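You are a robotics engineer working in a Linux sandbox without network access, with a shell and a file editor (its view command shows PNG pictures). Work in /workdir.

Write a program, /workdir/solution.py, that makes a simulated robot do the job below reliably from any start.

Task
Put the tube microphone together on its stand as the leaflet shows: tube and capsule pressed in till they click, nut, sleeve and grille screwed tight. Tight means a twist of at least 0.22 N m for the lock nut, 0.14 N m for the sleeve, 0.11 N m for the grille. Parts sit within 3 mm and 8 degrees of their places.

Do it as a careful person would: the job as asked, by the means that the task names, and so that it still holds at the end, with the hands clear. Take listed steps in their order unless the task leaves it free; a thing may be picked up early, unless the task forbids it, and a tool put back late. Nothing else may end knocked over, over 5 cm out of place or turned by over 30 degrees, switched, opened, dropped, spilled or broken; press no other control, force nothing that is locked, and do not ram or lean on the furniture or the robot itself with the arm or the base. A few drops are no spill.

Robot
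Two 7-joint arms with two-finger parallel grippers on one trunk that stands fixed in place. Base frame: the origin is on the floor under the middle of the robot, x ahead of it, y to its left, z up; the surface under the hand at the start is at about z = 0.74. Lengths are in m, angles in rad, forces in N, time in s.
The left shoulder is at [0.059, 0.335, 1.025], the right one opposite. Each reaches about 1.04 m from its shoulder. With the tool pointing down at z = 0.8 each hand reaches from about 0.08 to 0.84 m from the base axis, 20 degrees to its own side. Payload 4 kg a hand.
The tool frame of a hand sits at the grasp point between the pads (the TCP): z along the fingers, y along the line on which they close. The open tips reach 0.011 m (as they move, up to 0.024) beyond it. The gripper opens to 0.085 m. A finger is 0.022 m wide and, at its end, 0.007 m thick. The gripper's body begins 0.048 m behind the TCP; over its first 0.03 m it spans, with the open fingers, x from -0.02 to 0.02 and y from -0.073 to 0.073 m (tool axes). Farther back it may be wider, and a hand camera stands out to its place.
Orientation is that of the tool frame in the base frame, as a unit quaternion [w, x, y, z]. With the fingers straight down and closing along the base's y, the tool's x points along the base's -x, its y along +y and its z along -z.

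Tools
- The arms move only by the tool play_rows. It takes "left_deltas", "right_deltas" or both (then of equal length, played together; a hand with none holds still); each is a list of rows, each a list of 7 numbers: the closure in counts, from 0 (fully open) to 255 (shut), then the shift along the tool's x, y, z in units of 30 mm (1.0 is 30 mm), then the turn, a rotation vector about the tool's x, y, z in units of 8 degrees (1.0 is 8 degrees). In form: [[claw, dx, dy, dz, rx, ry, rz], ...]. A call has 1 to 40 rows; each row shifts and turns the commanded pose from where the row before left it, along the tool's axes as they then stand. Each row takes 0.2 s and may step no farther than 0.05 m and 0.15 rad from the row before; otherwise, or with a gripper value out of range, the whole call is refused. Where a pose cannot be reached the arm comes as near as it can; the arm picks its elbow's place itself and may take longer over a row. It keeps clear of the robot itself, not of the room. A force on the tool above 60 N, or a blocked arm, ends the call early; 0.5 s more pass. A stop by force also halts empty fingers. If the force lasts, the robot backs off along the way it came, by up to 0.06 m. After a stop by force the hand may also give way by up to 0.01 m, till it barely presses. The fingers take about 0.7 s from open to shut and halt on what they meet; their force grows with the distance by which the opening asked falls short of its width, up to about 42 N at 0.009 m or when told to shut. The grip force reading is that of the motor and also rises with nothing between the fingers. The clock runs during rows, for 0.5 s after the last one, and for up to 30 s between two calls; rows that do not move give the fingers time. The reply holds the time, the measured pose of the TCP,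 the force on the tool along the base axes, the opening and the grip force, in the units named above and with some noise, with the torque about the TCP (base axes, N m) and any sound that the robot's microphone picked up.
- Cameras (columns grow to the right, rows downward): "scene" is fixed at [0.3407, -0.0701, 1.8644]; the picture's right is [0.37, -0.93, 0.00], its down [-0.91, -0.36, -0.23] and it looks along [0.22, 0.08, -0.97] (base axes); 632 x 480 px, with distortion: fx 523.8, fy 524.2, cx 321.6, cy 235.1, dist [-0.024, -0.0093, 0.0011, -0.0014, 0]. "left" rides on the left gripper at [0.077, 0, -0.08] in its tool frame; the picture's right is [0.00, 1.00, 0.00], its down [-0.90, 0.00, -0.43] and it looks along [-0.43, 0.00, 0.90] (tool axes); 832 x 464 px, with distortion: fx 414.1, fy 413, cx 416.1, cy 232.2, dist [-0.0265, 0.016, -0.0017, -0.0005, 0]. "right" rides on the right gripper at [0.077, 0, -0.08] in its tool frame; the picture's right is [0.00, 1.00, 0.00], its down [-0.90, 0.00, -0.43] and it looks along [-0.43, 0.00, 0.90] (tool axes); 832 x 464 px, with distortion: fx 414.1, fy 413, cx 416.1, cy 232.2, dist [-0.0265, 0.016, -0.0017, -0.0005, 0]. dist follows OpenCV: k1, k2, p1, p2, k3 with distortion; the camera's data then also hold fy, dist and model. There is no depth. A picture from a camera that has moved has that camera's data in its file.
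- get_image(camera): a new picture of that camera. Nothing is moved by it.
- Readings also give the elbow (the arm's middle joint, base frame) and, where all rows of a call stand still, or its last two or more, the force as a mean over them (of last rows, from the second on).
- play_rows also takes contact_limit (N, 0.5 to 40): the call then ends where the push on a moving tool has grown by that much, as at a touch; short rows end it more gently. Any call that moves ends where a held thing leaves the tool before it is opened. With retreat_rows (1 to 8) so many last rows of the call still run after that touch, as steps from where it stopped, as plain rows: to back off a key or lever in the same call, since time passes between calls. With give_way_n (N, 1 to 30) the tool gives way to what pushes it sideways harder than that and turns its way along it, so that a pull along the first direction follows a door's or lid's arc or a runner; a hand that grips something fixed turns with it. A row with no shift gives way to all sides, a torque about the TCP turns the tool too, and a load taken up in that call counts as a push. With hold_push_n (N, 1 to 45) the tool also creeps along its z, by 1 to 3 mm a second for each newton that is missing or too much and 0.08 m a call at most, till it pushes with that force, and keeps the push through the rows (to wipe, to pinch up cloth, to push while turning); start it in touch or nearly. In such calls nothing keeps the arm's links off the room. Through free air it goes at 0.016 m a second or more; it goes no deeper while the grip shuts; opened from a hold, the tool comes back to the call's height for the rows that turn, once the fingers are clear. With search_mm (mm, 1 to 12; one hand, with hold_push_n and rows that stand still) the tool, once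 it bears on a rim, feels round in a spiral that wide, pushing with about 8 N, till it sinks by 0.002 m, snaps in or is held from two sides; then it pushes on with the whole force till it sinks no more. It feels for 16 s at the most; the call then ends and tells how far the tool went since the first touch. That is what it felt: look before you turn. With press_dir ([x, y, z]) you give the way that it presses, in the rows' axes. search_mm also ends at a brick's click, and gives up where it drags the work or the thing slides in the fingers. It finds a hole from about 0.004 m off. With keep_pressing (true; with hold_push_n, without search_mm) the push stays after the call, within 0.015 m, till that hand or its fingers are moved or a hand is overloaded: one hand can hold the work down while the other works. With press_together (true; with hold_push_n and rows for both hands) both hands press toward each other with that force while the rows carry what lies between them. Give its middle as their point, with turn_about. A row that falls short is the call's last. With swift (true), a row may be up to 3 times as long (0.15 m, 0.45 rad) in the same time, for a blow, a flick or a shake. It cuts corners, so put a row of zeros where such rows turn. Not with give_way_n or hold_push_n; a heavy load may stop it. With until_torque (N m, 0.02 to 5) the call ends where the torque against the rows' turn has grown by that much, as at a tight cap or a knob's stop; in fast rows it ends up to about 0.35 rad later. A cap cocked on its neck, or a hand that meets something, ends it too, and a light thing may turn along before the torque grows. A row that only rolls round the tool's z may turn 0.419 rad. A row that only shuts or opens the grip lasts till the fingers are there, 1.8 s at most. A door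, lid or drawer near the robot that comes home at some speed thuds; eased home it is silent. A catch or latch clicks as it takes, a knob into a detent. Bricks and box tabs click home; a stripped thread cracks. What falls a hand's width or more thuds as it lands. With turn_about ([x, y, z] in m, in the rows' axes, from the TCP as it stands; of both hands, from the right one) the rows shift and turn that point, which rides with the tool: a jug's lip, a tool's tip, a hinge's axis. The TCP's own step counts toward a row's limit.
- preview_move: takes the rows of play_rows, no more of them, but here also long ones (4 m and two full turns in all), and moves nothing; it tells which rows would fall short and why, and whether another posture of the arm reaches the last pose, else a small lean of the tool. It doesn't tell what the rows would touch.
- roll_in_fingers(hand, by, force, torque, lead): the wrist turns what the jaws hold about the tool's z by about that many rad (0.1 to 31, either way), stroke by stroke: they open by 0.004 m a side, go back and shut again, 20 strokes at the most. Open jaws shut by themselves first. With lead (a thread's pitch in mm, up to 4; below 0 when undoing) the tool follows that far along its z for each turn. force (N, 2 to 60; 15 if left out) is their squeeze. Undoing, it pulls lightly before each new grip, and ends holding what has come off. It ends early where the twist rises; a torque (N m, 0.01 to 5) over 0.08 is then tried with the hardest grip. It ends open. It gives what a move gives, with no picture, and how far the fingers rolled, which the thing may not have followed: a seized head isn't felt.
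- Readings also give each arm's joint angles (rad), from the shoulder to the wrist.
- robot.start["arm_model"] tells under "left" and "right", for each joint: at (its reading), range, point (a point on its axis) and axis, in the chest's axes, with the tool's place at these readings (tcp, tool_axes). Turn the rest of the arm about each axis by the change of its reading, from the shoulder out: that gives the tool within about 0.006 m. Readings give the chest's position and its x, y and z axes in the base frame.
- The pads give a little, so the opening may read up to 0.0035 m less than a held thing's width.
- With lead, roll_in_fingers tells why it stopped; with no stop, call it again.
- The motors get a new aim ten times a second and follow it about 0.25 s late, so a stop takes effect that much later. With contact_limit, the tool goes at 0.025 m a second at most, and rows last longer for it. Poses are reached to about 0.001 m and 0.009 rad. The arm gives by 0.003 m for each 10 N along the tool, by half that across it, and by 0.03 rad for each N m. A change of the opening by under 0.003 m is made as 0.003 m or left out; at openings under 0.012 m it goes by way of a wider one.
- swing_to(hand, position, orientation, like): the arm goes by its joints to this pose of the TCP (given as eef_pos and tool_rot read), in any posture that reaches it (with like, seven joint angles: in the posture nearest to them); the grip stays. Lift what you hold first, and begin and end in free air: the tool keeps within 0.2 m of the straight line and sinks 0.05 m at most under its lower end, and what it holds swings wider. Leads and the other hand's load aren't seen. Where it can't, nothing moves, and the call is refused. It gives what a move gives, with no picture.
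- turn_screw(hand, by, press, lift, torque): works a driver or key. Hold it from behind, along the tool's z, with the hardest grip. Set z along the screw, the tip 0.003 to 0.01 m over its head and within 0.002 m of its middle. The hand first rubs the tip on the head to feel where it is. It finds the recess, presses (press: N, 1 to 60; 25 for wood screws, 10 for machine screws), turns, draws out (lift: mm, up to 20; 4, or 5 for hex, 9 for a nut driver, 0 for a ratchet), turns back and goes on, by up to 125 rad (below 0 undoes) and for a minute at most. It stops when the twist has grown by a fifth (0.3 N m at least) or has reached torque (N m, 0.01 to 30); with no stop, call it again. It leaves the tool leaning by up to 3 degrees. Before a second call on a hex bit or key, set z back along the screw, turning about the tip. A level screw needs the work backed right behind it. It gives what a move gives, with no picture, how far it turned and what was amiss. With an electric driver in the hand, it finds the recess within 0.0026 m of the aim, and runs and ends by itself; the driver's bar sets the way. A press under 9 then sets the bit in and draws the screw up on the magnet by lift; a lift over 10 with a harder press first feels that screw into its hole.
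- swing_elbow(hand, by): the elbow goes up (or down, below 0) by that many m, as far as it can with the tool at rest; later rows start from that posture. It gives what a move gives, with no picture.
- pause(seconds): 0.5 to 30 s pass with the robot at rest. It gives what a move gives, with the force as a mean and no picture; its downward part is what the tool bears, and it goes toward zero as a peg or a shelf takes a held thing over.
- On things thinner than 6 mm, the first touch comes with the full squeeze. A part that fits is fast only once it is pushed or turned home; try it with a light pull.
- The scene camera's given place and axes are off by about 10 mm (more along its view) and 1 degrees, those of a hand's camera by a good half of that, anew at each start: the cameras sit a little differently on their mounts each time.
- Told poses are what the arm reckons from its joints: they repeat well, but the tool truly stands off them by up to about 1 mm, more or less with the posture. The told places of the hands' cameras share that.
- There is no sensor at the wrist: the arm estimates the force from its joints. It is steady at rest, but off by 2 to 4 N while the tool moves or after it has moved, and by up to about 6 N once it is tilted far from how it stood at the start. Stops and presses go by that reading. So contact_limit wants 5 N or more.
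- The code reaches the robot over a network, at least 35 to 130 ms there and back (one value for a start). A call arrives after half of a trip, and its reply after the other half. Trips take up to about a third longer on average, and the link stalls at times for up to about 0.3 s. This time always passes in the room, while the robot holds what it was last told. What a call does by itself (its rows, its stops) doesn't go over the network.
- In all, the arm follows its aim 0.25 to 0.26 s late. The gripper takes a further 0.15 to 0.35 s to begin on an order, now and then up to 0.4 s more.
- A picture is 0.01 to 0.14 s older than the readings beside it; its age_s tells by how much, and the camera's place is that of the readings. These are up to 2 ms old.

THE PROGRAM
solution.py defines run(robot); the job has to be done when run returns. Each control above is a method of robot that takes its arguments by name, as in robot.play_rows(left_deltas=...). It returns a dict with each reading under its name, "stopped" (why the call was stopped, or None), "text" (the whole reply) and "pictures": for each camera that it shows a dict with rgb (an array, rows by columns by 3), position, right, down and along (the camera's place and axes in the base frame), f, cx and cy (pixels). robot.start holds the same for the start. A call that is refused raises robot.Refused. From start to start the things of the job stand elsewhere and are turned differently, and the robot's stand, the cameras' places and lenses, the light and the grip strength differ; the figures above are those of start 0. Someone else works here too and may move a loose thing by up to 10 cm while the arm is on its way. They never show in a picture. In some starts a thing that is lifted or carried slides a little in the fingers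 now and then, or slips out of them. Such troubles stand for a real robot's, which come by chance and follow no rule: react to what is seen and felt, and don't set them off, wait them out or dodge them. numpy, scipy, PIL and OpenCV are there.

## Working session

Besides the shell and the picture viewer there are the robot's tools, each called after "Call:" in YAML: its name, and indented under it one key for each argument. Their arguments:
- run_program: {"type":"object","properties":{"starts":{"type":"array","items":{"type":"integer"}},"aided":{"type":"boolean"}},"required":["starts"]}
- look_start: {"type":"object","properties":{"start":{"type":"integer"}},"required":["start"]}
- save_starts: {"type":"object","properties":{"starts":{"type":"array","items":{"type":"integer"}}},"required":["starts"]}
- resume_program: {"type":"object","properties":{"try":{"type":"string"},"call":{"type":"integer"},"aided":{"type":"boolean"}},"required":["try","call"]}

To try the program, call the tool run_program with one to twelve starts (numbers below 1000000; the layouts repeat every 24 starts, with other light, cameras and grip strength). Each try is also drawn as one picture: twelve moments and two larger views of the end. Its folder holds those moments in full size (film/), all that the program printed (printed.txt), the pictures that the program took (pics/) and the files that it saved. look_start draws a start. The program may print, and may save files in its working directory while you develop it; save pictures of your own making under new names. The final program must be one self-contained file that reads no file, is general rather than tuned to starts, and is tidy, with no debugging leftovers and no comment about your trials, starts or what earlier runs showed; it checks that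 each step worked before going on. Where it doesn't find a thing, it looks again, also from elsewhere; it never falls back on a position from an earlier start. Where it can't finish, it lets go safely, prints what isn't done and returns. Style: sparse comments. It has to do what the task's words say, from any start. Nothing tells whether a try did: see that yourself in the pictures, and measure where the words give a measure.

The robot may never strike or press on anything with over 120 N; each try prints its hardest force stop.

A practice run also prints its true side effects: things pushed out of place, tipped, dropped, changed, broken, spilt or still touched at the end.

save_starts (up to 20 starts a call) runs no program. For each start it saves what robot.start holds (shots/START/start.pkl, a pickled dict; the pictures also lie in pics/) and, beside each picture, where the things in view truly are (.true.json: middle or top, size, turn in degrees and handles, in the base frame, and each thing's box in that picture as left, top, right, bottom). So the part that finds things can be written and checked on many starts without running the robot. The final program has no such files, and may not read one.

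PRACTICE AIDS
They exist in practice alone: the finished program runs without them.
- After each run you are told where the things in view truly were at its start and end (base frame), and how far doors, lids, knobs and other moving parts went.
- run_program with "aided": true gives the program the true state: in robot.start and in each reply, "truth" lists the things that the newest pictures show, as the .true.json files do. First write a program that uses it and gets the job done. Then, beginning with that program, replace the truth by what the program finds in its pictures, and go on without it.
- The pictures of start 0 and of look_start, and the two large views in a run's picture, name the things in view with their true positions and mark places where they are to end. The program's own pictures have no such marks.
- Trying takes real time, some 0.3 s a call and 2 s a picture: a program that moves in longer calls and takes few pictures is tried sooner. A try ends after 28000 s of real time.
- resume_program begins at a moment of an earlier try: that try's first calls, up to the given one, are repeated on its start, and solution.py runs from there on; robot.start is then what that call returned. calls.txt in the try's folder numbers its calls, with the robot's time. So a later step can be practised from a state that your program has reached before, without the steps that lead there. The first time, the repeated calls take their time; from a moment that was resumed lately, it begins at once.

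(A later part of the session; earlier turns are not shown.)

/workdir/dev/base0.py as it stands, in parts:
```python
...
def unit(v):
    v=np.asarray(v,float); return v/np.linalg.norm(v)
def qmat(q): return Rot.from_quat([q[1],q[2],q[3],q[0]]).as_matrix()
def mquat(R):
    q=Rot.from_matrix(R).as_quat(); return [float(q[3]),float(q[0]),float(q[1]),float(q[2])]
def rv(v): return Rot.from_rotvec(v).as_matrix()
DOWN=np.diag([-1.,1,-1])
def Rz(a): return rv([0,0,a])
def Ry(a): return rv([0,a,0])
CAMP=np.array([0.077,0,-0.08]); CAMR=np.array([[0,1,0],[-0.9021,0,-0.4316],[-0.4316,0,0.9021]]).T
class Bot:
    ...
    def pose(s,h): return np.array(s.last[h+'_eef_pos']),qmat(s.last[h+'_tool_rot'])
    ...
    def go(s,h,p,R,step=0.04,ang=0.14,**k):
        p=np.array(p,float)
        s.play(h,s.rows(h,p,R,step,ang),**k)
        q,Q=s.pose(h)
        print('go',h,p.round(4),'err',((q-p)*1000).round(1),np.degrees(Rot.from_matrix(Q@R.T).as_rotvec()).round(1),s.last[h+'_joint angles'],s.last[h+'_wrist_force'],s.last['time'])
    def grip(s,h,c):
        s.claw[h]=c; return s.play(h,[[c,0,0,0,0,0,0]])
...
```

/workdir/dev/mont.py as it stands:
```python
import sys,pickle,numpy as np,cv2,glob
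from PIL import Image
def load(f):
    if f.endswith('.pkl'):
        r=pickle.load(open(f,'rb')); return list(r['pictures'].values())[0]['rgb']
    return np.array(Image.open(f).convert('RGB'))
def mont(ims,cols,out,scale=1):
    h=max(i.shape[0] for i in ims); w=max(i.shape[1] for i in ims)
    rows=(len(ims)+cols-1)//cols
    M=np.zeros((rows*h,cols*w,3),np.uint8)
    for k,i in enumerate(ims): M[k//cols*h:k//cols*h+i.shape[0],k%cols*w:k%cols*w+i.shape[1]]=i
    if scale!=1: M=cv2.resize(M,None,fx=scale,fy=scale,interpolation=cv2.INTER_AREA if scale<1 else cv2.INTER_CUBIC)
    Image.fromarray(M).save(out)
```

```bash
cd /workdir; cat > dev/kin0.py <<'E'
def skew(a): return np.array([[0,-a[2],a[1]],[a[2],0,-a[0]],[-a[1],a[0],0]])
class Arm:
    def __init__(s,start,h):
        m=start['arm_model'][h]; C=np.array(start['chest axes']).T; c=np.array(start['chest position'])
        s.at=np.array(m['at']); s.lim=np.array(m['range'])
        s.pt=np.array(m['point'])@C.T+c; s.ax=np.array([unit(C@a) for a in m['axis']])
        s.tcp=C@m['tcp']+c; s.R0=Rot.from_matrix(C@np.array(m['tool_axes']).T).as_matrix()
        s.K=np.array([skew(a) for a in s.ax]); s.K2=s.K@s.K
    def fk(s,q):
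        q=np.atleast_2d(q); n=len(q); R=np.tile(np.eye(3),(n,1,1)); t=np.zeros((n,3)); P=np.zeros((n,7,3)); A=np.zeros((n,7,3))
        for j in range(7):
            P[:,j]=R@s.pt[j]+t; A[:,j]=R@s.ax[j]
            d=(q[:,j]-s.at[j])[:,None,None]
            R=R@(np.eye(3)+np.sin(d)*s.K[j]+(1-np.cos(d))*s.K2[j]); t=P[:,j]-R@s.pt[j]
        return R@s.tcp+t,R@s.R0,P,A
    def ik(s,p,R,q,it=40):
        q=np.array(q,float)
        for i in range(it):
            x,X,P,A=s.fk(q)
            e=np.hstack([p-x,0.3*Rot.from_matrix(R@X.transpose(0,2,1)).as_rotvec()])
            J=np.concatenate([np.cross(A,x[:,None]-P),0.3*A],2)
            dq=(J@np.linalg.solve(J.transpose(0,2,1)@J+1e-4*np.eye(6),e[...,None]))[...,0]
            dq*=np.minimum(1,0.5/(np.abs(dq).max(1,keepdims=True)+1e-9))
            q=q+dq; q[:,::2]=(q[:,::2]+np.pi)%(2*np.pi)-np.pi
            q=np.clip(q,s.lim[:,0],s.lim[:,1]) if i>it//2 else np.where(np.arange(7)%2,np.clip(q,s.lim[:,0],s.lim[:,1]),q)
        return q,np.linalg.norm(e,axis=1)
    def best(s,p,R,near,n=60):
        rng=np.random.default_rng(0)
        q0=rng.uniform([-1.5,0,-2,.3,-3,-2,-3],[1.5,1.5,2,2.2,3,2,3],(n,7)); q0[0]=near
        q,e=s.ik(np.array(p),R,q0)
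        P=s.fk(q)[2]
        m=np.minimum(q-s.lim[:,0],s.lim[:,1]-q).min(1)
        c=np.abs(q-near).sum(1)*0.15+np.maximum(0,0.35-m)*10-2*P[:,3,2]+1e3*(e>1e-3)
        k=c.argmin()
        return q[k] if e[k]<1e-3 else None
def tool(az,tilt,spin=0):
    return Rz(np.radians(az))@Ry(-np.radians(tilt))@DOWN@Rz(np.radians(spin))
def swing(b,h,p,R):
    arm=Arm(b.r.start if 'arm_model' in b.r.start else START,h)
    q=arm.best(p,R,np.array(b.last[h+'_joint angles']))
    if q is None: print('no ik',h,p); return False
    try: b.last=b.r.swing_to(hand=h,position=[float(x) for x in p],orientation=mquat(R),like=[float(x) for x in q])
    except b.r.Refused as e: print('REFUSED',e); return False
    x,X=b.pose(h)
    print('swing',h,np.round(p,3),'err',((x-p)*1000).round(1),np.degrees(Rot.from_matrix(X@R.T).as_rotvec()).round(1),'dq',(np.array(b.last[h+'_joint angles'])-q).round(2),q.round(2),b.last['time'],b.last['stopped'])
    return True
def look(b,h,c,R,dist,up=None):
    p=np.array(c)-R@CAMR[:,2]*dist-R@CAMP
    if up:
        x,X=b.pose(h)
        if x[2]<up: b.go(h,x+[0,0,up-x[2]],X)
        if p[2]<up:
            if not swing(b,h,np.array([p[0],p[1],up]),R): return
            b.go(h,p,R)
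        elif not swing(b,h,p,R): return
    elif not swing(b,h,p,R): return
    b.last=b.r.pause(seconds=0.5)
    r=b.r.get_image(camera=h); b.n+=1
    pickle.dump((b.last,r),open(f'snap_{b.n:03d}_{h}.pkl','wb'))
E
cat dev/base0.py dev/kin0.py > solution.py; cat >> solution.py <<'E'
def run(robot):
    b=Bot(robot)
    b.go('right',[0.3,-0.45,1.1],DOWN)
    c=[0.481,0.147,0.765]
    for az,tilt,spin,d in [(0,0,0,.25),(0,0,60,.25),(0,0,120,.25),(0,0,180,.25),(0,0,-90,.25),(0,25,0,.2),(-60,35,0,.2),(-100,40,0,.2),(60,35,0,.2),(0,-25,0,.2),(-45,50,0,.22),(0,50,0,.22)]:
        look(b,'left',c,tool(az,tilt,spin),d,0.92)
    c=[0.707,0.264,0.75]
    for az,tilt,spin,d in [(0,0,0,.18),(0,0,90,.18),(0,0,-90,.18),(0,35,0,.18),(-50,40,0,.18),(-20,25,180,.17)]:
        look(b,'left',c,tool(az,tilt,spin),d,0.9)
    c=[0.722,0.466,0.76]
    for az,tilt,spin,d in [(0,0,0,.18),(0,40,0,.18),(20,25,180,.17)]:
        look(b,'left',c,tool(az,tilt,spin),d,0.9)
    for c in ([0.583,0.336,0.745],[0.492,0.519,0.749]):
      for az,tilt,spin,d in [(0,0,0,.16),(0,40,0,.16)]:
        look(b,'left',c,tool(az,tilt,spin),d,0.9)
    for az,tilt,spin,d in [(0,35,0,.3),(-20,35,0,.3),(20,35,30,.3),(0,25,-40,.3)]:
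        look(b,'left',[0.9,0.1,0.87],tool(az,tilt,spin),d,0.95)
    for cl in (0,60,120,180,230,255):
        b.grip('left',cl); b.last=robot.pause(seconds=0.5); r=robot.get_image(camera='left')
        pickle.dump((b.last,r),open(f'fing_{cl:03d}.pkl','wb')); print(cl,b.last['left_gripper_width'])
E
```

```text
(no output)
```

Call:
run_program:
  starts: [18]

```text
start 18: the program ran to its end; ended at 248 s after 146 calls; force stops 0; side effects: none; picture: runs/005_start18/film.png
truly, at the start (base frame, m): stand base middle [0.481, 0.147, 0.768], turned 90.0 degrees; rubber ring middle [0.583, 0.336, 0.745], turned -36.0 degrees; shock mount middle [0.707, 0.264, 0.751], turned -177.0 degrees; microphone body middle [0.722, 0.466, 0.763], turned 0.0 degrees; pop filter middle [0.639, -0.171, 0.851], turned -77.0 degrees; lock nut middle [0.492, 0.519, 0.749], turned 47.0 degrees; vacuum tube middle [0.456, -0.269, 0.75], turned -164.0 degrees; sleeve middle [0.632, 0.021, 0.763], turned -127.0 degrees; capsule middle [0.716, 0.095, 0.752], turned 42.0 degrees; grille middle [0.44, -0.028, 0.763], turned 126.0 degrees; parts holder middle [0.571, -0.187, 0.752], turned -77.0 degrees
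truly, at the end (base frame, m): stand base middle [0.481, 0.147, 0.768], turned 90.0 degrees; shock mount middle [0.707, 0.264, 0.751], turned -177.0 degrees; microphone body middle [0.722, 0.466, 0.763], turned 0.0 degrees; pop filter middle [0.639, -0.171, 0.851], turned -77.0 degrees; lock nut middle [0.492, 0.519, 0.749], turned 47.0 degrees; vacuum tube middle [0.456, -0.269, 0.75], turned -164.0 degrees; sleeve middle [0.632, 0.021, 0.763], turned -127.0 degrees; capsule middle [0.716, 0.095, 0.752], turned 42.0 degrees; grille middle [0.44, -0.028, 0.763], turned 126.0 degrees; microphone leaflet middle [0.884, 0.095, 0.873], turned -90.0 degrees; parts holder middle [0.571, -0.187, 0.752], turned -77.0 degrees
  ] err [-0.   0.2 -0.4] [-0.1  0.   0. ] dq [-0. -0. -0.  0. -0. -0.  0.] [ 0.46  0.77  0.87  1.44 -0.61  1.21 -2.66] 188.7 None
go left [0.5909 0.336  0.8093] err [0.3 0.2 0.4] [-0.1  0.   0.1] [0.428, 0.89, 0.794, 1.534, -0.709, 1.025, -2.581] [-0.1, -0.6, 1.1] 189.8
go left [0.5911 0.336  0.9   ] err [-0.1  0.   0.1] [-0.  -0.1  0. ] [0.459, 0.768, 0.867, 1.442, -0.606, 1.21, -2.658] [-0.5, -0.1, -0.6] 192.3
swing left [0.548 0.336 0.9  ] err [0.1 0.1 0.3] [0.  0.1 0.3] dq [ 0.01 -0.    0.02 -0.    0.    0.01 -0.01] [-0.34  0.4  -0.4   2.31 -0.52 -0.28 -2.57] 197.3 None
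go left [0.5477 0.336  0.7994] err [ 0.3  0.2 -0.6] [ 0.  -0.2 -0.4] [-0.37, 0.761, -0.466, 2.374, -0.351, -0.693, -2.639] [-0.8, -1.2, -1.5] 198.5
go left [0.5479 0.3363 0.9   ] err [0.2 0.1 0.6] [0. 0. 0.] [-0.365, 0.4, -0.426, 2.309, -0.527, -0.281, -2.546] [1.1, -1.5, -2.4] 201.0
swing left [0.5   0.519 0.9  ] err [-0.1 -0.4  0.1] [ 0.  -0.1  0.2] dq [ 0.01 -0.    0.01  0.   -0.01 -0.    0.  ] [-0.32  0.54  0.14  1.62 -0.09  0.98 -2.66] 205.4 None
go left [0.4999 0.519  0.8133] err [-0.3  0.   0.2] [-0.1  0.2 -0.3] [-0.314, 0.679, 0.147, 1.712, -0.133, 0.763, -2.613] [-0.5, -0.6, 0.8] 206.5
go left [0.4996 0.519  0.9   ] err [-0.4  0.4  0.1] [-0.  -0.1  0. ] [-0.307, 0.545, 0.157, 1.621, -0.096, 0.986, -2.641] [0.6, -0.9, -0.5] 208.8
swing left [0.457 0.519 0.9  ] err [-0.1 -0.4 -0.1] [-0.1  0.1  0.1] dq [-0.    0.   -0.01 -0.   -0.06  0.    0.06] [-1.49  0.54 -0.97  2.34 -0.02 -0.09 -2.4 ] 212.7 None
go left [0.4567 0.519  0.8034] err [0.6 0.3 0.1] [ 0.1  0.1 -0.1] [-1.302, 0.845, -0.752, 2.412, -0.044, -0.452, -2.213] [0.5, -1.7, -0.8] 214.0
go left [0.4572 0.5193 0.95  ] err [-0.5  0.  -0.1] [0. 0. 0.] [-1.651, 0.426, -1.138, 2.265, -0.168, 0.11, -2.313] [1.3, 0.2, -0.8] 216.7
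swing left [0.748 0.1   0.996] err [-0.2 -0.4 -0.7] [-0.2  0.1  0.2] dq [ 0.01 -0.01  0.03  0.   -0.02  0.02  0.  ] [ 0.01  0.84 -0.9   1.21 -1.97 -1.01 -1.06] 223.3 None
swing left [0.757 0.152 0.996] err [-0.3 -0.7 -0.1] [-0.  -0.1  0.1] dq [-0. -0. -0.  0.  0.  0. -0.] [-0.23  0.81 -0.91  1.28 -2.26 -0.77 -0.45] 226.9 None
swing left [0.753 0.075 1.   ] err [ 0.3  0.3 -0.1] [ 0.1 -0.  -0.1] dq [ 0. -0.  0.  0.  0.  0.  0.] [ 0.37  0.86 -0.44  0.94 -2.23 -1.15 -0.72] 230.3 None
swing left [0.783 0.066 1.026] err [-0.   0.  -0.2] [-0.2 -0.  -0.2] dq [-0.01  0.   -0.04  0.01  0.03  0.   -0.01] [ 0.31  0.95 -0.44  0.55 -2.55 -1.3  -1.26] 233.8 None
0 0.0852
60 0.0652
120 0.0452
180 0.0252
230 0.0088
255 0.0
```

```bash
cd /workdir; grep -c . runs/005_start18/printed.txt; grep -E 'REFUSED|no ik|STOP' runs/005_start18/printed.txt; cat > dev/ba0.py <<'E'
exec(open('/workdir/dev/base0.py').read())
import glob,sys
from scipy.optimize import least_squares
def loadrun(d,h='left'):
    out=[]
    for f in sorted(glob.glob(f'{d}/snap*{h}.pkl')):
        l,r=pickle.load(open(f,'rb')); p=r['pictures'][h]
        p['tp']=np.array(l[h+'_eef_pos']); p['tR']=qmat(l[h+'_tool_rot']); p['R']=np.array([p['right'],p['down'],p['along']]).T; p['name']=f
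        p['R']=Rot.from_matrix(p['R']).as_matrix()
        p['K']=np.array([[p['f'],0,p['cx']],[0,p['fy'],p['cy']],[0,0,1]])
        out.append(p)
    return out
def cam(p,x): return p['position']+p['R']@x[:3],p['R']@rv(x[3:6])
def match(V):
    sift=cv2.SIFT_create(3000,contrastThreshold=0.02)
    for p in V:
        g=cv2.cvtColor(p['rgb'],cv2.COLOR_RGB2GRAY); m=np.full(g.shape,255,np.uint8); m[310:,100:290]=0; m[310:,550:740]=0
        k,d=sift.detectAndCompute(g,m)
        p['n']=cv2.undistortPoints(np.array([a.pt for a in k])[:,None]-0.25,p['K'],p['dist'])[:,0]; p['d']=d
    M=[]
    bf=cv2.BFMatcher()
    for i in range(len(V)):
        for j in range(i):
            mm=[a for a,b in bf.knnMatch(V[i]['d'],V[j]['d'],k=2) if a.distance<0.7*b.distance]
            if len(mm)>3: M.append((i,j,V[i]['n'][[a.queryIdx for a in mm]],V[j]['n'][[a.trainIdx for a in mm]]))
    return M
def epi(x,V,M):
    out=[]
    for i,j,a,b in M:
        c1,R1=cam(V[i],x); c2,R2=cam(V[j],x)
        r1=np.c_[a,np.ones(len(a))]@R1.T; r2=np.c_[b,np.ones(len(b))]@R2.T; t=c2-c1
        l1=np.cross(t,r2)@R1; l2=np.cross(t,r1)@R2
        out.append(414*(r1*np.cross(t,r2)).sum(1)/np.sqrt((l1[:,:2]**2).sum(1)+(l2[:,:2]**2).sum(1)))
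    return np.concatenate(out)
if __name__=='__main__':
    V=loadrun(sys.argv[1]); M=match(V)
    for p in V[::6]: print((p['tR'].T@(p['position']-p['tp'])).round(4),np.degrees(Rot.from_matrix(CAMR.T@p['tR'].T@p['R']).as_rotvec()).round(2))
    def fit(M):
        x=np.zeros(6)
        for s in (8,3,1,0.5):
            x=least_squares(epi,x,args=(V,M),loss='cauchy',f_scale=s,x_scale=1e-3).x
        e=epi(x,V,M); print(len(e),(abs(e)<1).mean().round(2),np.median(abs(e)).round(2),(x[:3]*1000).round(2),np.degrees(x[3:]).round(3)); return x
    x=fit(M)
    fit([m for m in M if m[0]<12]); fit([m for m in M if m[1]>=12]); fit([m for m in M if m[0]<5]); fit([m for m in M if 12<=m[1] and m[0]<18])
    np.save(sys.argv[1]+'/he.npy',x)
E
python3 dev/ba0.py runs/005_start18; python3 -c "
import sys; sys.path.insert(0,'dev')
from mont import *
f=sorted(glob.glob('runs/005_start18/snap*'))
L=lambda f:list(pickle.load(open(f,'rb'))[1]['pictures'].values())[0]['rgb']
g=lambda i:(255*(i/255.)**0.6).astype(np.uint8)
mont([g(L(x))[40:400,216:616] for x in f[:25]],5,'pics/a.png',0.9)
"
```

```text
82
no ik left [0.40867254 0.21932746 0.92      ]
no ik left [0.37871352 0.147      0.92      ]
[ 0.0759  0.0005 -0.0799] [ 0.11 -0.01 -0.  ]
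[ 0.0769  0.001  -0.0799] [ 0.12 -0.    0.03]
[ 0.0762 -0.0008 -0.0798] [ 0.08 -0.04 -0.05]
[ 0.0778 -0.0001 -0.0796] [0.07 0.05 0.1 ]
[ 0.0764  0.0009 -0.0793] [ 0.13 -0.02  0.01]
12006 0.33 37.11 [ 1.42  2.76 -7.95] [ 0.414 -0.198 -0.008]
830 0.16 65.81 [ 1.11  2.49 -7.94] [ 0.311 -0.119 -0.044]
7182 0.44 11.19 [ 1.58  2.84 -7.92] [ 0.434 -0.223 -0.008]
138 0.13 38.61 [ -4.46   5.27 206.13] [ -0.101   8.041 -24.249]
349 0.5 0.94 [ 1.73  2.14 -7.43] [ 0.327 -0.307  0.042]
```

View /workdir/pics/a.png

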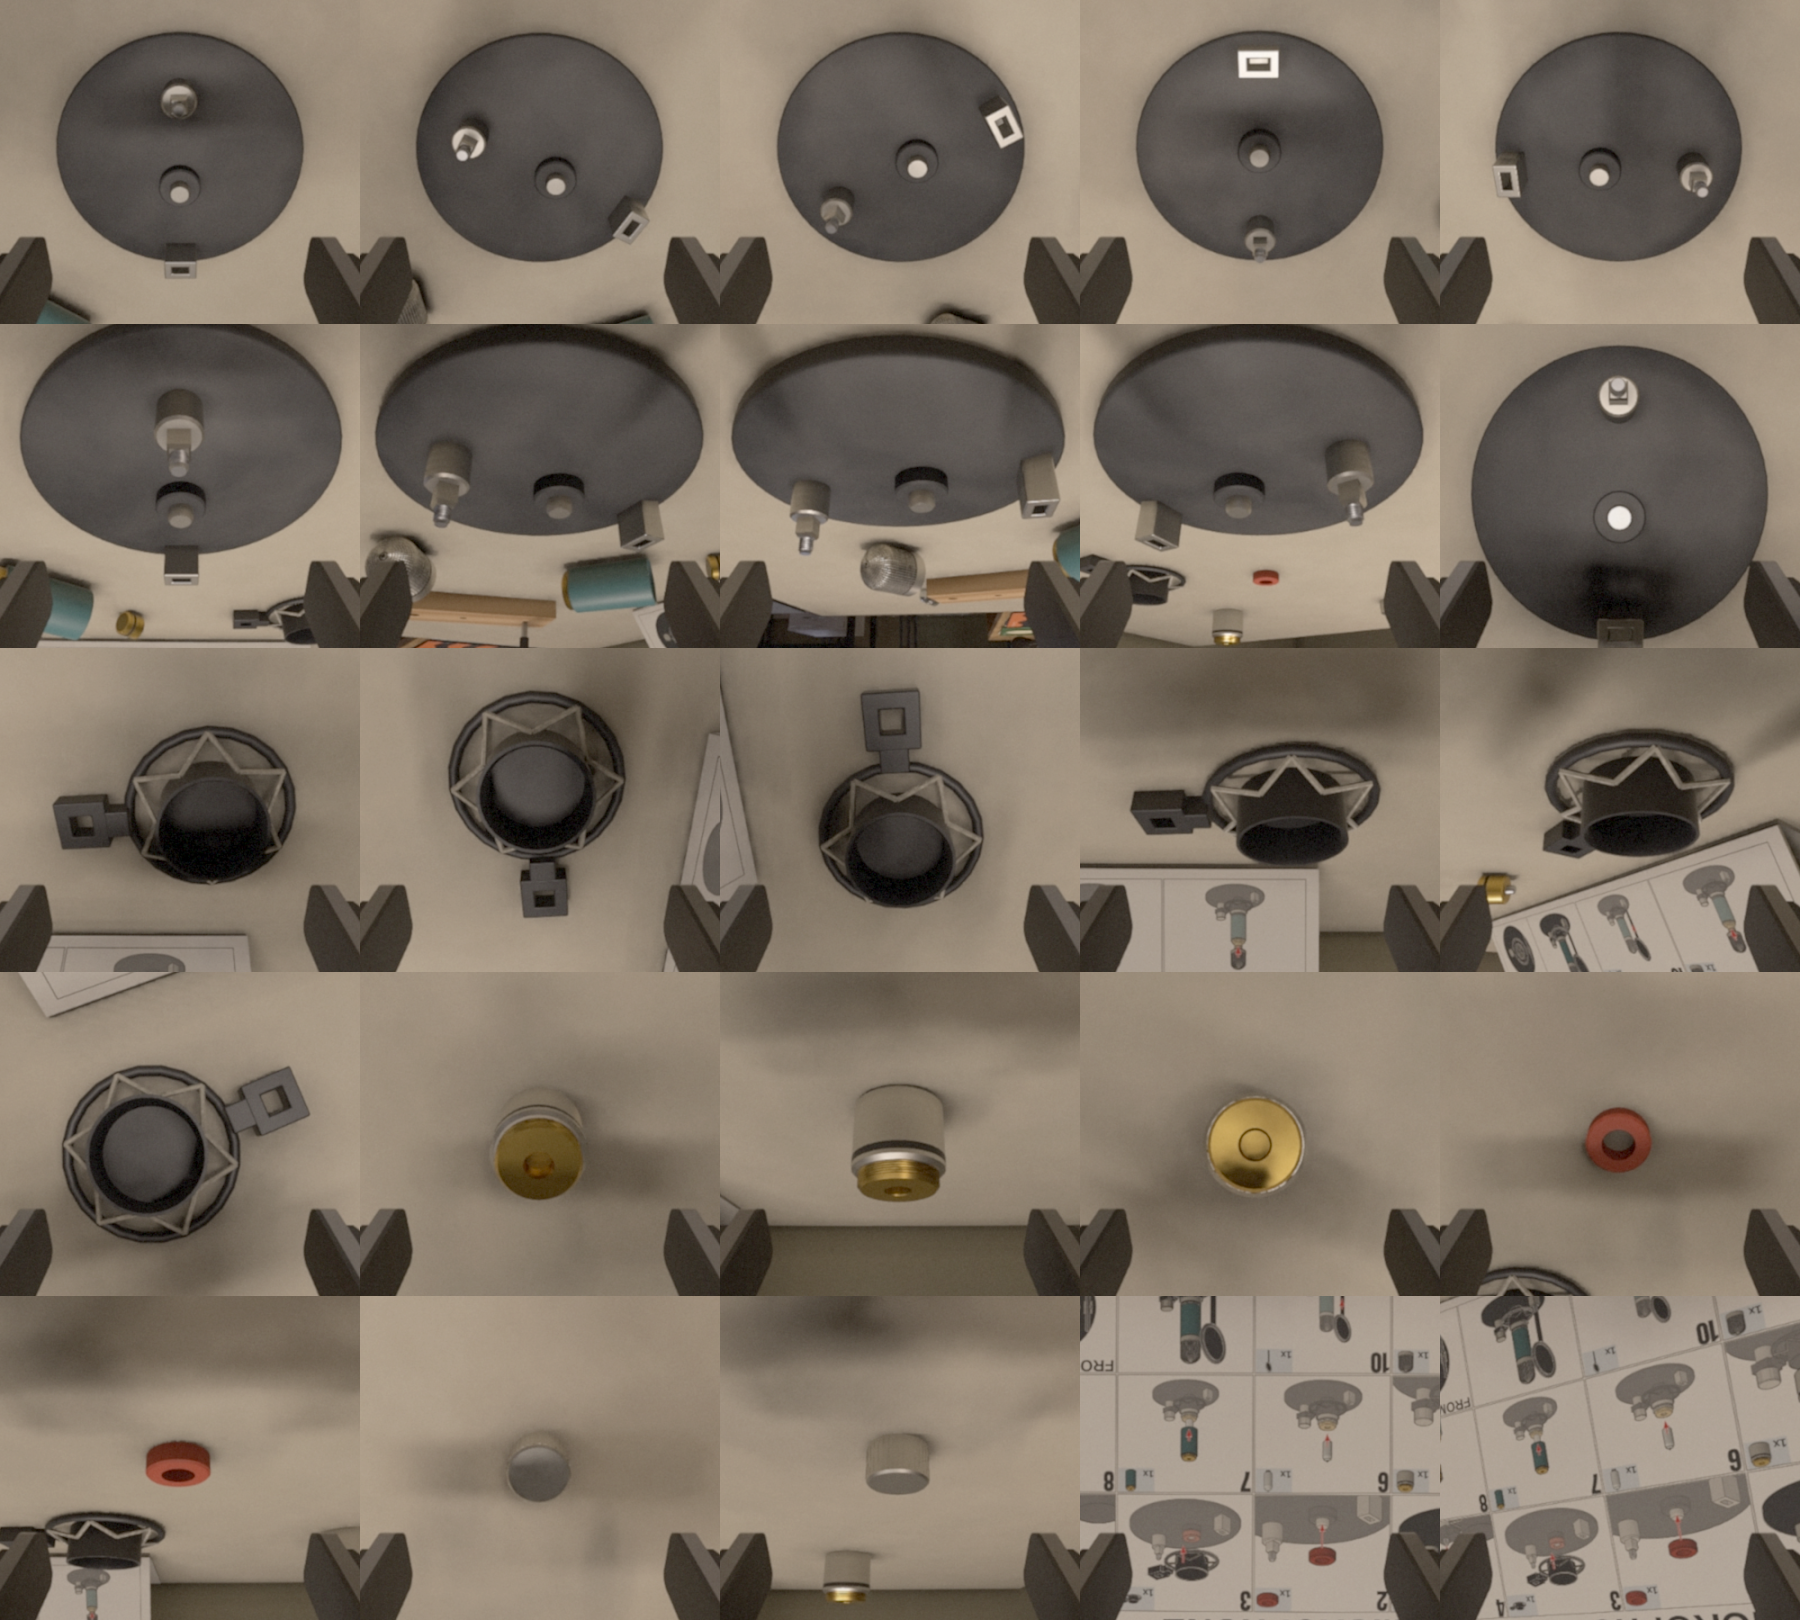

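```bash
cd /workdir; python3 -c "
__name__='x'
exec(open('dev/ba0.py').read())
np.set_printoptions(suppress=True,linewidth=200)
V=loadrun('runs/005_start18')
for p in V:
    Rt=p['R']@CAMR.T
    print(p['tp'],((p['position']-p['tp']-p['tR']@CAMP)*1000).round(1),(p['tR'].T@(p['position']-p['tp'])*1000).round(1),np.degrees(Rot.from_matrix(CAMR.T@p['tR'].T@p['R']).as_rotvec()).round(2),np.degrees(Rot.from_matrix(p['tR']).as_euler('zyx')).round(0))
for s in range(0,24,3):
    S=pickle.load(open(f'shots/{s}/start.pkl','rb'))
    for h in ('left','right'):
        p=S['pictures'][h]; tR=qmat(S[h+'_tool_rot']); R=np.array([p['right'],p['down'],p['along']]).T
        print(s,h,(tR.T@(p['position']-S[h+'_eef_pos'])*1000).round(1),np.degrees(Rot.from_matrix(CAMR.T@tR.T@R).as_rotvec()).round(2),p['f'],p['fy'],p['cx'],p['cy'],p['dist'],p['rgb'].shape)
"
```

```text
[0.4502 0.1469 0.9105] [ 1.1  0.5 -0.1] [ 75.9   0.5 -79.9] [ 0.11 -0.01 -0.  ] [ 180.    0. -180.]
[0.4657 0.1736 0.9108] [ 0.9  0.6 -0.5] [ 77.1   1.1 -79.5] [ 0.03 -0.05  0.01] [-120.    0. -180.]
[0.4962 0.1735 0.91  ] [ 0.7  0.8 -0.5] [ 78.1   0.2 -79.5] [-0.03  0.04  0.02] [ -60.   -0. -180.]
[0.5112 0.147  0.9109] [ 0.7  0.6 -0.1] [ 77.7  -0.6 -79.9] [0.15 0.01 0.04] [ -0.  -0. 180.]
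[0.4809 0.1164 0.9111] [ 0.6  0.8 -0.3] [ 76.2  -0.6 -79.7] [ 0.16 -0.08  0.08] [ 90.  -0. 180.]
[0.4301 0.1466 0.8517] [ 0.9  0.2 -0.3] [ 76.3   0.2 -79.3] [ 0.03  0.01 -0.05] [-180.   25.  180.]
[0.4479 0.2038 0.8427] [ 0.9  0.3 -0. ] [ 76.9   1.  -79.9] [ 0.12 -0.    0.03] [-115.   17.  149.]
[0.4938 0.2178 0.8363] [ 1.1  0.2 -0.4] [ 77.5   1.  -80. ] [ 0.08 -0.02  0.04] [-82.  -6. 140.]
[0.4481 0.0907 0.8428] [ 1.2  0.8 -0.5] [ 76.2  -0.6 -78.8] [ 0.03 -0.02  0.04] [ 115.   17. -149.]
[0.5156 0.1464 0.8608] [ 0.8  0.4 -0.5] [ 76.    0.4 -79.9] [0.03 0.01 0.08] [-180.  -25. -180.]
[0.7059 0.2638 0.8321] [ 0.9  0.5 -0.2] [ 76.1   0.5 -79.8] [ 0.07 -0.08  0.02] [ 180.   -0. -180.]
[0.7071 0.2646 0.8325] [ 1.1  0.3 -0.2] [ 77.3   1.1 -79.8] [ 0.1  -0.08  0.03] [-90.  -0. 180.]
[0.7064 0.2624 0.8322] [ 0.8  0.8 -0.2] [ 76.2  -0.8 -79.8] [ 0.08 -0.04 -0.05] [  90.    0. -180.]
[0.6593 0.2637 0.8175] [ 0.7  1.  -0.3] [ 76.6   1.  -79.4] [ 0.06 -0.07 -0.  ] [ 180.   35. -180.]
[0.6727 0.3045 0.8129] [ 0.6  0.4 -0.2] [ 77.1   0.8 -79.8] [ 0.13  0.07 -0.04] [-123.   24.  147.]
[0.6743 0.2765 0.8153] [ 1.   0.3 -0.3] [ 77.6  -0.6 -79.4] [0.06 0.03 0.03] [ 22.  24. 171.]
[0.7211 0.4661 0.8427] [ 1.2  0.5 -0.1] [ 75.8   0.5 -79.9] [ 0.13  0.05 -0.01] [-180.    0.  180.]
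[0.6683 0.4663 0.8231] [ 0.9  0.6 -0.2] [ 76.5   0.6 -79.3] [ 0.07 -0.09  0.05] [ 180.   40. -180.]
[0.6907 0.4537 0.8251] [ 0.8  0.4 -0.1] [ 77.8  -0.1 -79.6] [0.07 0.05 0.1 ] [ -22.   24. -171.]
[0.5911 0.336  0.8101] [ 0.7  0.4 -0.4] [ 76.3   0.4 -79.6] [ 0.03  0.01 -0.01] [180.   0. 180.]
[0.5479 0.3363 0.799 ] [ 1.1  0.1 -0. ] [ 76.2   0.1 -79.3] [ 0.14 -0.04 -0.05] [-180.   40.  180.]
[0.4996 0.519  0.8136] [ 0.9  0.5 -0.5] [ 76.1   0.5 -79.5] [ 0.   -0.04 -0.01] [-180.   -0. -180.]
[0.4572 0.5193 0.8034] [ 1.   0.6 -0.2] [ 76.4   0.6 -79.2] [ 0.07 -0.03 -0.03] [-180.   40. -180.]
[0.7477 0.0999 0.9956] [ 0.8  0.4 -0.1] [ 76.4   0.4 -79.4] [ 0.05 -0.02  0.02] [180.  35. 180.]
[0.7568 0.1516 0.9959] [ 1.2  0.6 -0.2] [ 76.4   0.9 -79.3] [ 0.13 -0.02  0.01] [-156.   33.  167.]
[0.7535 0.0746 1.0003] [ 1.   0.6 -0.5] [ 76.5   0.5 -78.9] [ 0.04 -0.    0.09] [-174.   33. -166.]
[0.783  0.0664 1.0256] [ 1.   0.7 -0.3] [ 75.9  -0.  -79.3] [ 0.02 -0.06  0.04] [140.  25. 180.]
0 left [ 76.9  -0.7 -80.1] [-0.    0.03 -0.07] 414.1 413.0 416.1 232.2 [-0.0265  0.016  -0.0017 -0.0005  0.    ] (464, 832, 3)
0 right [ 76.4   0.2 -80.3] [-0.03 -0.03 -0.1 ] 414.1 413.0 416.1 232.2 [-0.0265  0.016  -0.0017 -0.0005  0.    ] (464, 832, 3)
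3 left [ 76.    1.2 -79.7] [ 0.15 -0.06  0.05] 414.1 413.0 416.1 232.2 [-0.0265  0.016  -0.0017 -0.0005  0.    ] (464, 832, 3)
3 right [ 77.5   0.5 -80.2] [0.16 0.01 0.09] 414.1 413.0 416.1 232.2 [-0.0265  0.016  -0.0017 -0.0005  0.    ] (464, 832, 3)
6 left [ 77.6  -0.3 -79.9] [ 0.09  0.09 -0.1 ] 414.1 413.0 416.1 232.2 [-0.0265  0.016  -0.0017 -0.0005  0.    ] (464, 832, 3)
6 right [ 76.6  -0.8 -80.3] [ 0.03  0.05 -0.04] 414.1 413.0 416.1 232.2 [-0.0265  0.016  -0.0017 -0.0005  0.    ] (464, 832, 3)
9 left [ 76.1   0.8 -79.5] [ 0.08 -0.06  0.07] 414.1 413.0 416.1 232.2 [-0.0265  0.016  -0.0017 -0.0005  0.    ] (464, 832, 3)
9 right [ 77.3   0.6 -80.3] [ 0.04 -0.01 -0.01] 414.1 413.0 416.1 232.2 [-0.0265  0.016  -0.0017 -0.0005  0.    ] (464, 832, 3)
12 left [ 77.9   0.5 -79.8] [ 0.11 -0.04  0.04] 414.1 413.0 416.1 232.2 [-0.0265  0.016  -0.0017 -0.0005  0.    ] (464, 832, 3)
12 right [ 77.5  -0.7 -80.4] [ 0.08 -0.02  0.  ] 414.1 413.0 416.1 232.2 [-0.0265  0.016  -0.0017 -0.0005  0.    ] (464, 832, 3)
15 left [ 76.2  -0.9 -80. ] [0.07 0.01 0.07] 414.1 413.0 416.1 232.2 [-0.0265  0.016  -0.0017 -0.0005  0.    ] (464, 832, 3)
15 right [ 76.5   0.6 -80.4] [ 0.06 -0.03 -0.06] 414.1 413.0 416.1 232.2 [-0.0265  0.016  -0.0017 -0.0005  0.    ] (464, 832, 3)
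18 left [ 76.    0.5 -79.9] [ 0.1  -0.01  0.01] 414.1 413.0 416.1 232.2 [-0.0265  0.016  -0.0017 -0.0005  0.    ] (464, 832, 3)
18 right [ 77.5   0.6 -80.4] [ 0.1  -0.08  0.05] 414.1 413.0 416.1 232.2 [-0.0265  0.016  -0.0017 -0.0005  0.    ] (464, 832, 3)
21 left [ 76.2   0.3 -79.5] [ 0.07  0.07 -0.05] 414.1 413.0 416.1 232.2 [-0.0265  0.016  -0.0017 -0.0005  0.    ] (464, 832, 3)
21 right [ 76.9   0.6 -80.2] [ 0.12 -0.02 -0.06] 414.1 413.0 416.1 232.2 [-0.0265  0.016  -0.0017 -0.0005  0.    ] (464, 832, 3)
```

```bash
cd /workdir; cat > dev/ba1.py <<'E'
__name__='x'
exec(open('dev/ba0.py').read())
np.set_printoptions(suppress=True,linewidth=200)
V=loadrun(sys.argv[1]); M=match(V); x=np.load(sys.argv[1]+'/he.npy')
M2=[]
for m in M:
    e=epi(x,V,[m]); k=abs(e)<2
    if k.sum()>8:
        M2.append((m[0],m[1],m[2][k],m[3][k]))
        if k.sum()>60: print(m[0],m[1],k.sum(),e[k].mean().round(2),e[k].std().round(2),end=' | ')
def f(y):
    MM=[(i,j,*[(u*(1+y[6])*(1+y[9]*(u**2).sum(1,keepdims=True))+y[7:9]) for u in (a,b)]) for i,j,a,b in M2]
    return epi(y[:6],V,MM)
print()
r=least_squares(lambda y:f(np.r_[y,0,0,0,0]),x,loss='cauchy',f_scale=.4,x_scale=1e-3); print(r.cost,np.median(abs(r.fun)),r.x*1000)
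r=least_squares(f,np.r_[x,0,0,0,0],loss='cauchy',f_scale=.4,x_scale=1e-3); print(r.cost,np.median(abs(r.fun)),r.x*1000)
E
python3 dev/ba1.py runs/005_start18;  python3 -c "
import sys; sys.path.insert(0,'dev')
from mont import *
f=sorted(glob.glob('runs/005_start18/fing*'))
L=lambda f:list(pickle.load(open(f,'rb'))[1]['pictures'].values())[0]['rgb']
g=lambda i:(255*(i/255.)**0.5).astype(np.uint8)
mont([g(L(x))[260:464,66:766] for x in f],2,'pics/a.png',1.3)
"
```

```text
23 13 82 -0.0 0.36 | 24 13 66 -0.14 0.42 | 24 23 404 -0.12 0.35 | 25 13 69 -0.05 0.36 | 25 23 535 0.15 0.29 | 25 24 419 0.21 0.37 | 26 23 296 0.04 0.38 | 26 24 219 0.04 0.45 | 26 25 339 0.05 0.35 | 
144.15133010077903 0.19368578258867872 [ 1.39932533  2.67119872 -7.93213402  7.11286301 -3.45913502 -0.14101168]
140.02264732387815 0.18735001270510523 [ 1.14133838  2.92224367 -7.341848    8.06620026 -4.3671477  -0.05837808  3.08849158  2.20888112  0.43722502 -1.00159522]
```

View /workdir/pics/a.png

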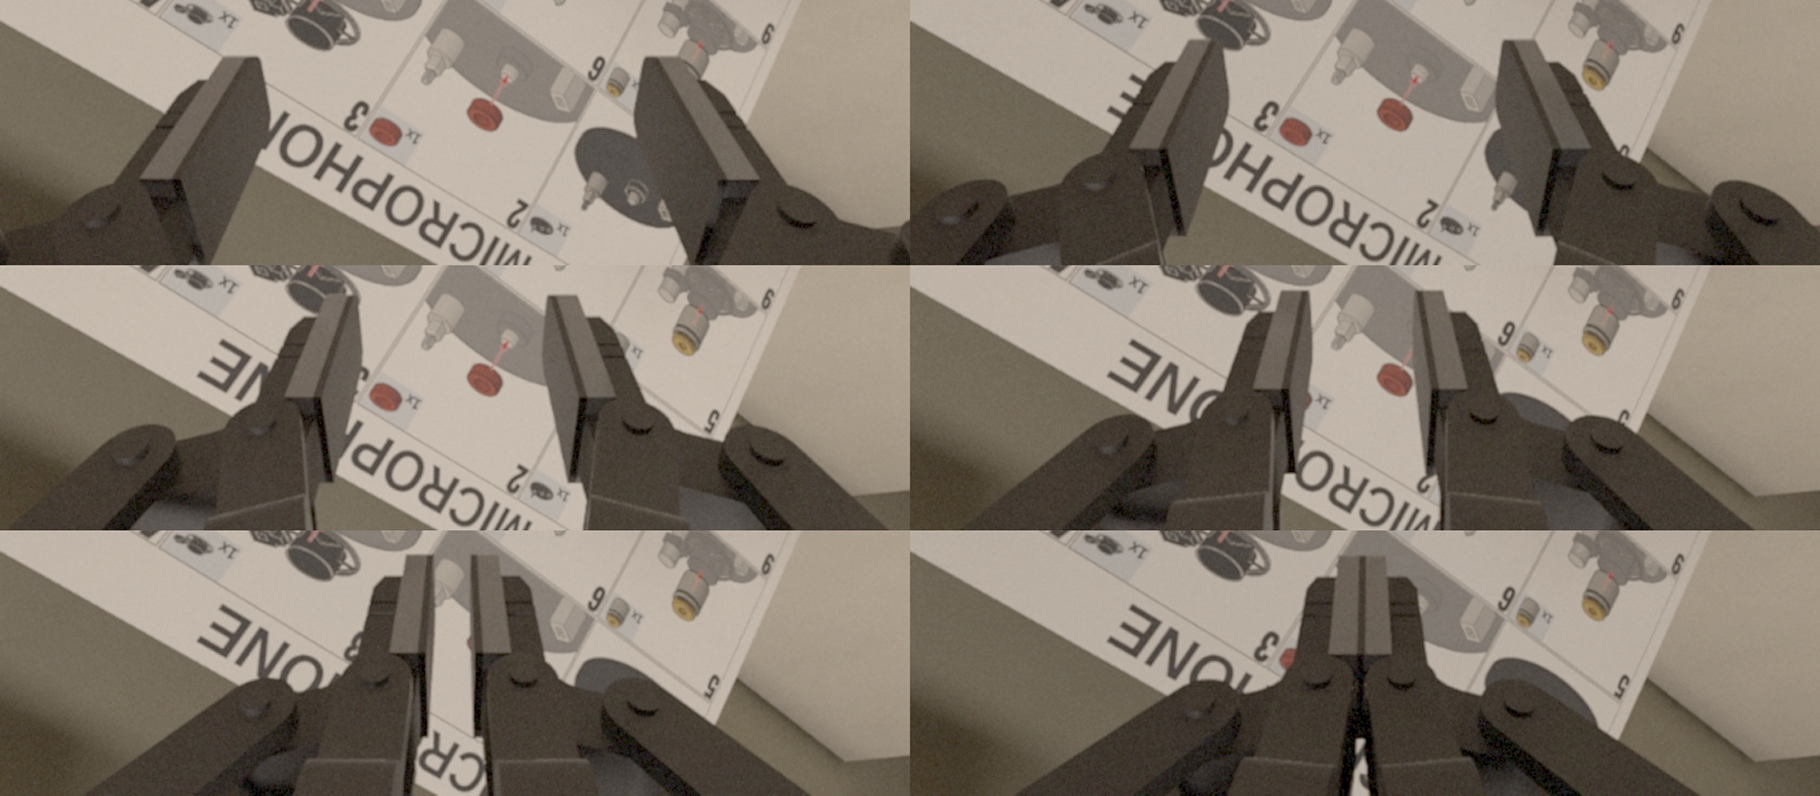

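```bash
cd /workdir; cat > dev/rect.py <<'E'
__name__='x'
exec(open('/workdir/dev/ba0.py').read())
sys.path.insert(0,'/workdir/dev')
from mont import mont
np.set_printoptions(suppress=True,linewidth=200)
def proj(p,x,P):
    c,R=cam(p,x); Q=(np.asarray(P,float)-c)@R; n=Q[...,:2]/Q[...,2:]
    k1,k2,p1,p2,_=p['dist']; a,b=n[...,0],n[...,1]; r=a*a+b*b; f=1+k1*r+k2*r*r
    return np.stack([(a*f+2*p1*a*b+p2*(r+2*a*a))*p['f']+p['cx'],(b*f+p1*(r+2*b*b)+2*p2*a*b)*p['fy']+p['cy']],-1)
def rect(p,x,o,ex,ey,xr,yr,s=5,step=10,gam=0.6):
    X,Y=np.meshgrid(np.arange(xr[0],xr[1],1/s),np.arange(yr[1],yr[0],-1/s))
    uv=proj(p,x,np.array(o)+(X[...,None]*np.array(ex)+Y[...,None]*np.array(ey))/1000).astype(np.float32)
    im=cv2.remap(p['rgb'],uv[...,0],uv[...,1],cv2.INTER_CUBIC); im=(255*(im/255.)**gam).astype(np.uint8)
    ov=im.copy()
    for v in range(int(np.ceil(xr[0]/step))*step,xr[1],step):
        u=int(round((v-xr[0])*s)); cv2.line(ov,(u,0),(u,im.shape[0]),(0,255,0),1); cv2.putText(im,str(v),(u+1,10),0,0.35,(255,255,0),1)
    for v in range(int(np.ceil(yr[0]/step))*step,yr[1],step):
        u=int(round((yr[1]-v)*s)); cv2.line(ov,(0,u),(im.shape[1],u),(0,255,0),1); cv2.putText(im,str(v),(0,u-1),0,0.35,(255,255,0),1)
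    return cv2.addWeighted(im,0.75,ov,0.25,0)
def side(p,x,o,xr,yr,s=5,**k):
    d=np.array(o)-cam(p,x)[0]; d[2]=0; d=unit(d)
    return rect(p,x,o,[d[1],-d[0],0],[0,0,1],xr,yr,s,**k)
E
python3 -c "
exec(open('dev/rect.py').read())
V=loadrun('runs/005_start18'); x=np.load('runs/005_start18/he.npy')
a=rect(V[7],x,[0.481,0.147,0.74],[1,0,0],[0,0,1],(-95,95),(-10,70),5)
b=rect(V[9],x,[0.481,0.147,0.77],[1,0,0],[0,1,0],(-95,95),(-40,40),5)
c=rect(V[15],x,[0.707,0.264,0.75],[0,1,0],[-1,0,0],(-95,95),(-48,48),5)
d=rect(V[13],x,[0.707,0.264,0.74],[0,1,0],[0,0,1],(-95,95),(-30,50),5)
e=np.hstack([side(V[17],x,[0.722,0.466,0.74],(-35,35),(-15,65)),side(V[20],x,[0.583,0.336,0.74],(-25,25),(-15,65)),side(V[22],x,[0.492,0.519,0.74],(-25,25),(-15,65))])
mont([a,b,c,d,e],2,'pics/a.png')
"
```

```text
(no output)
```

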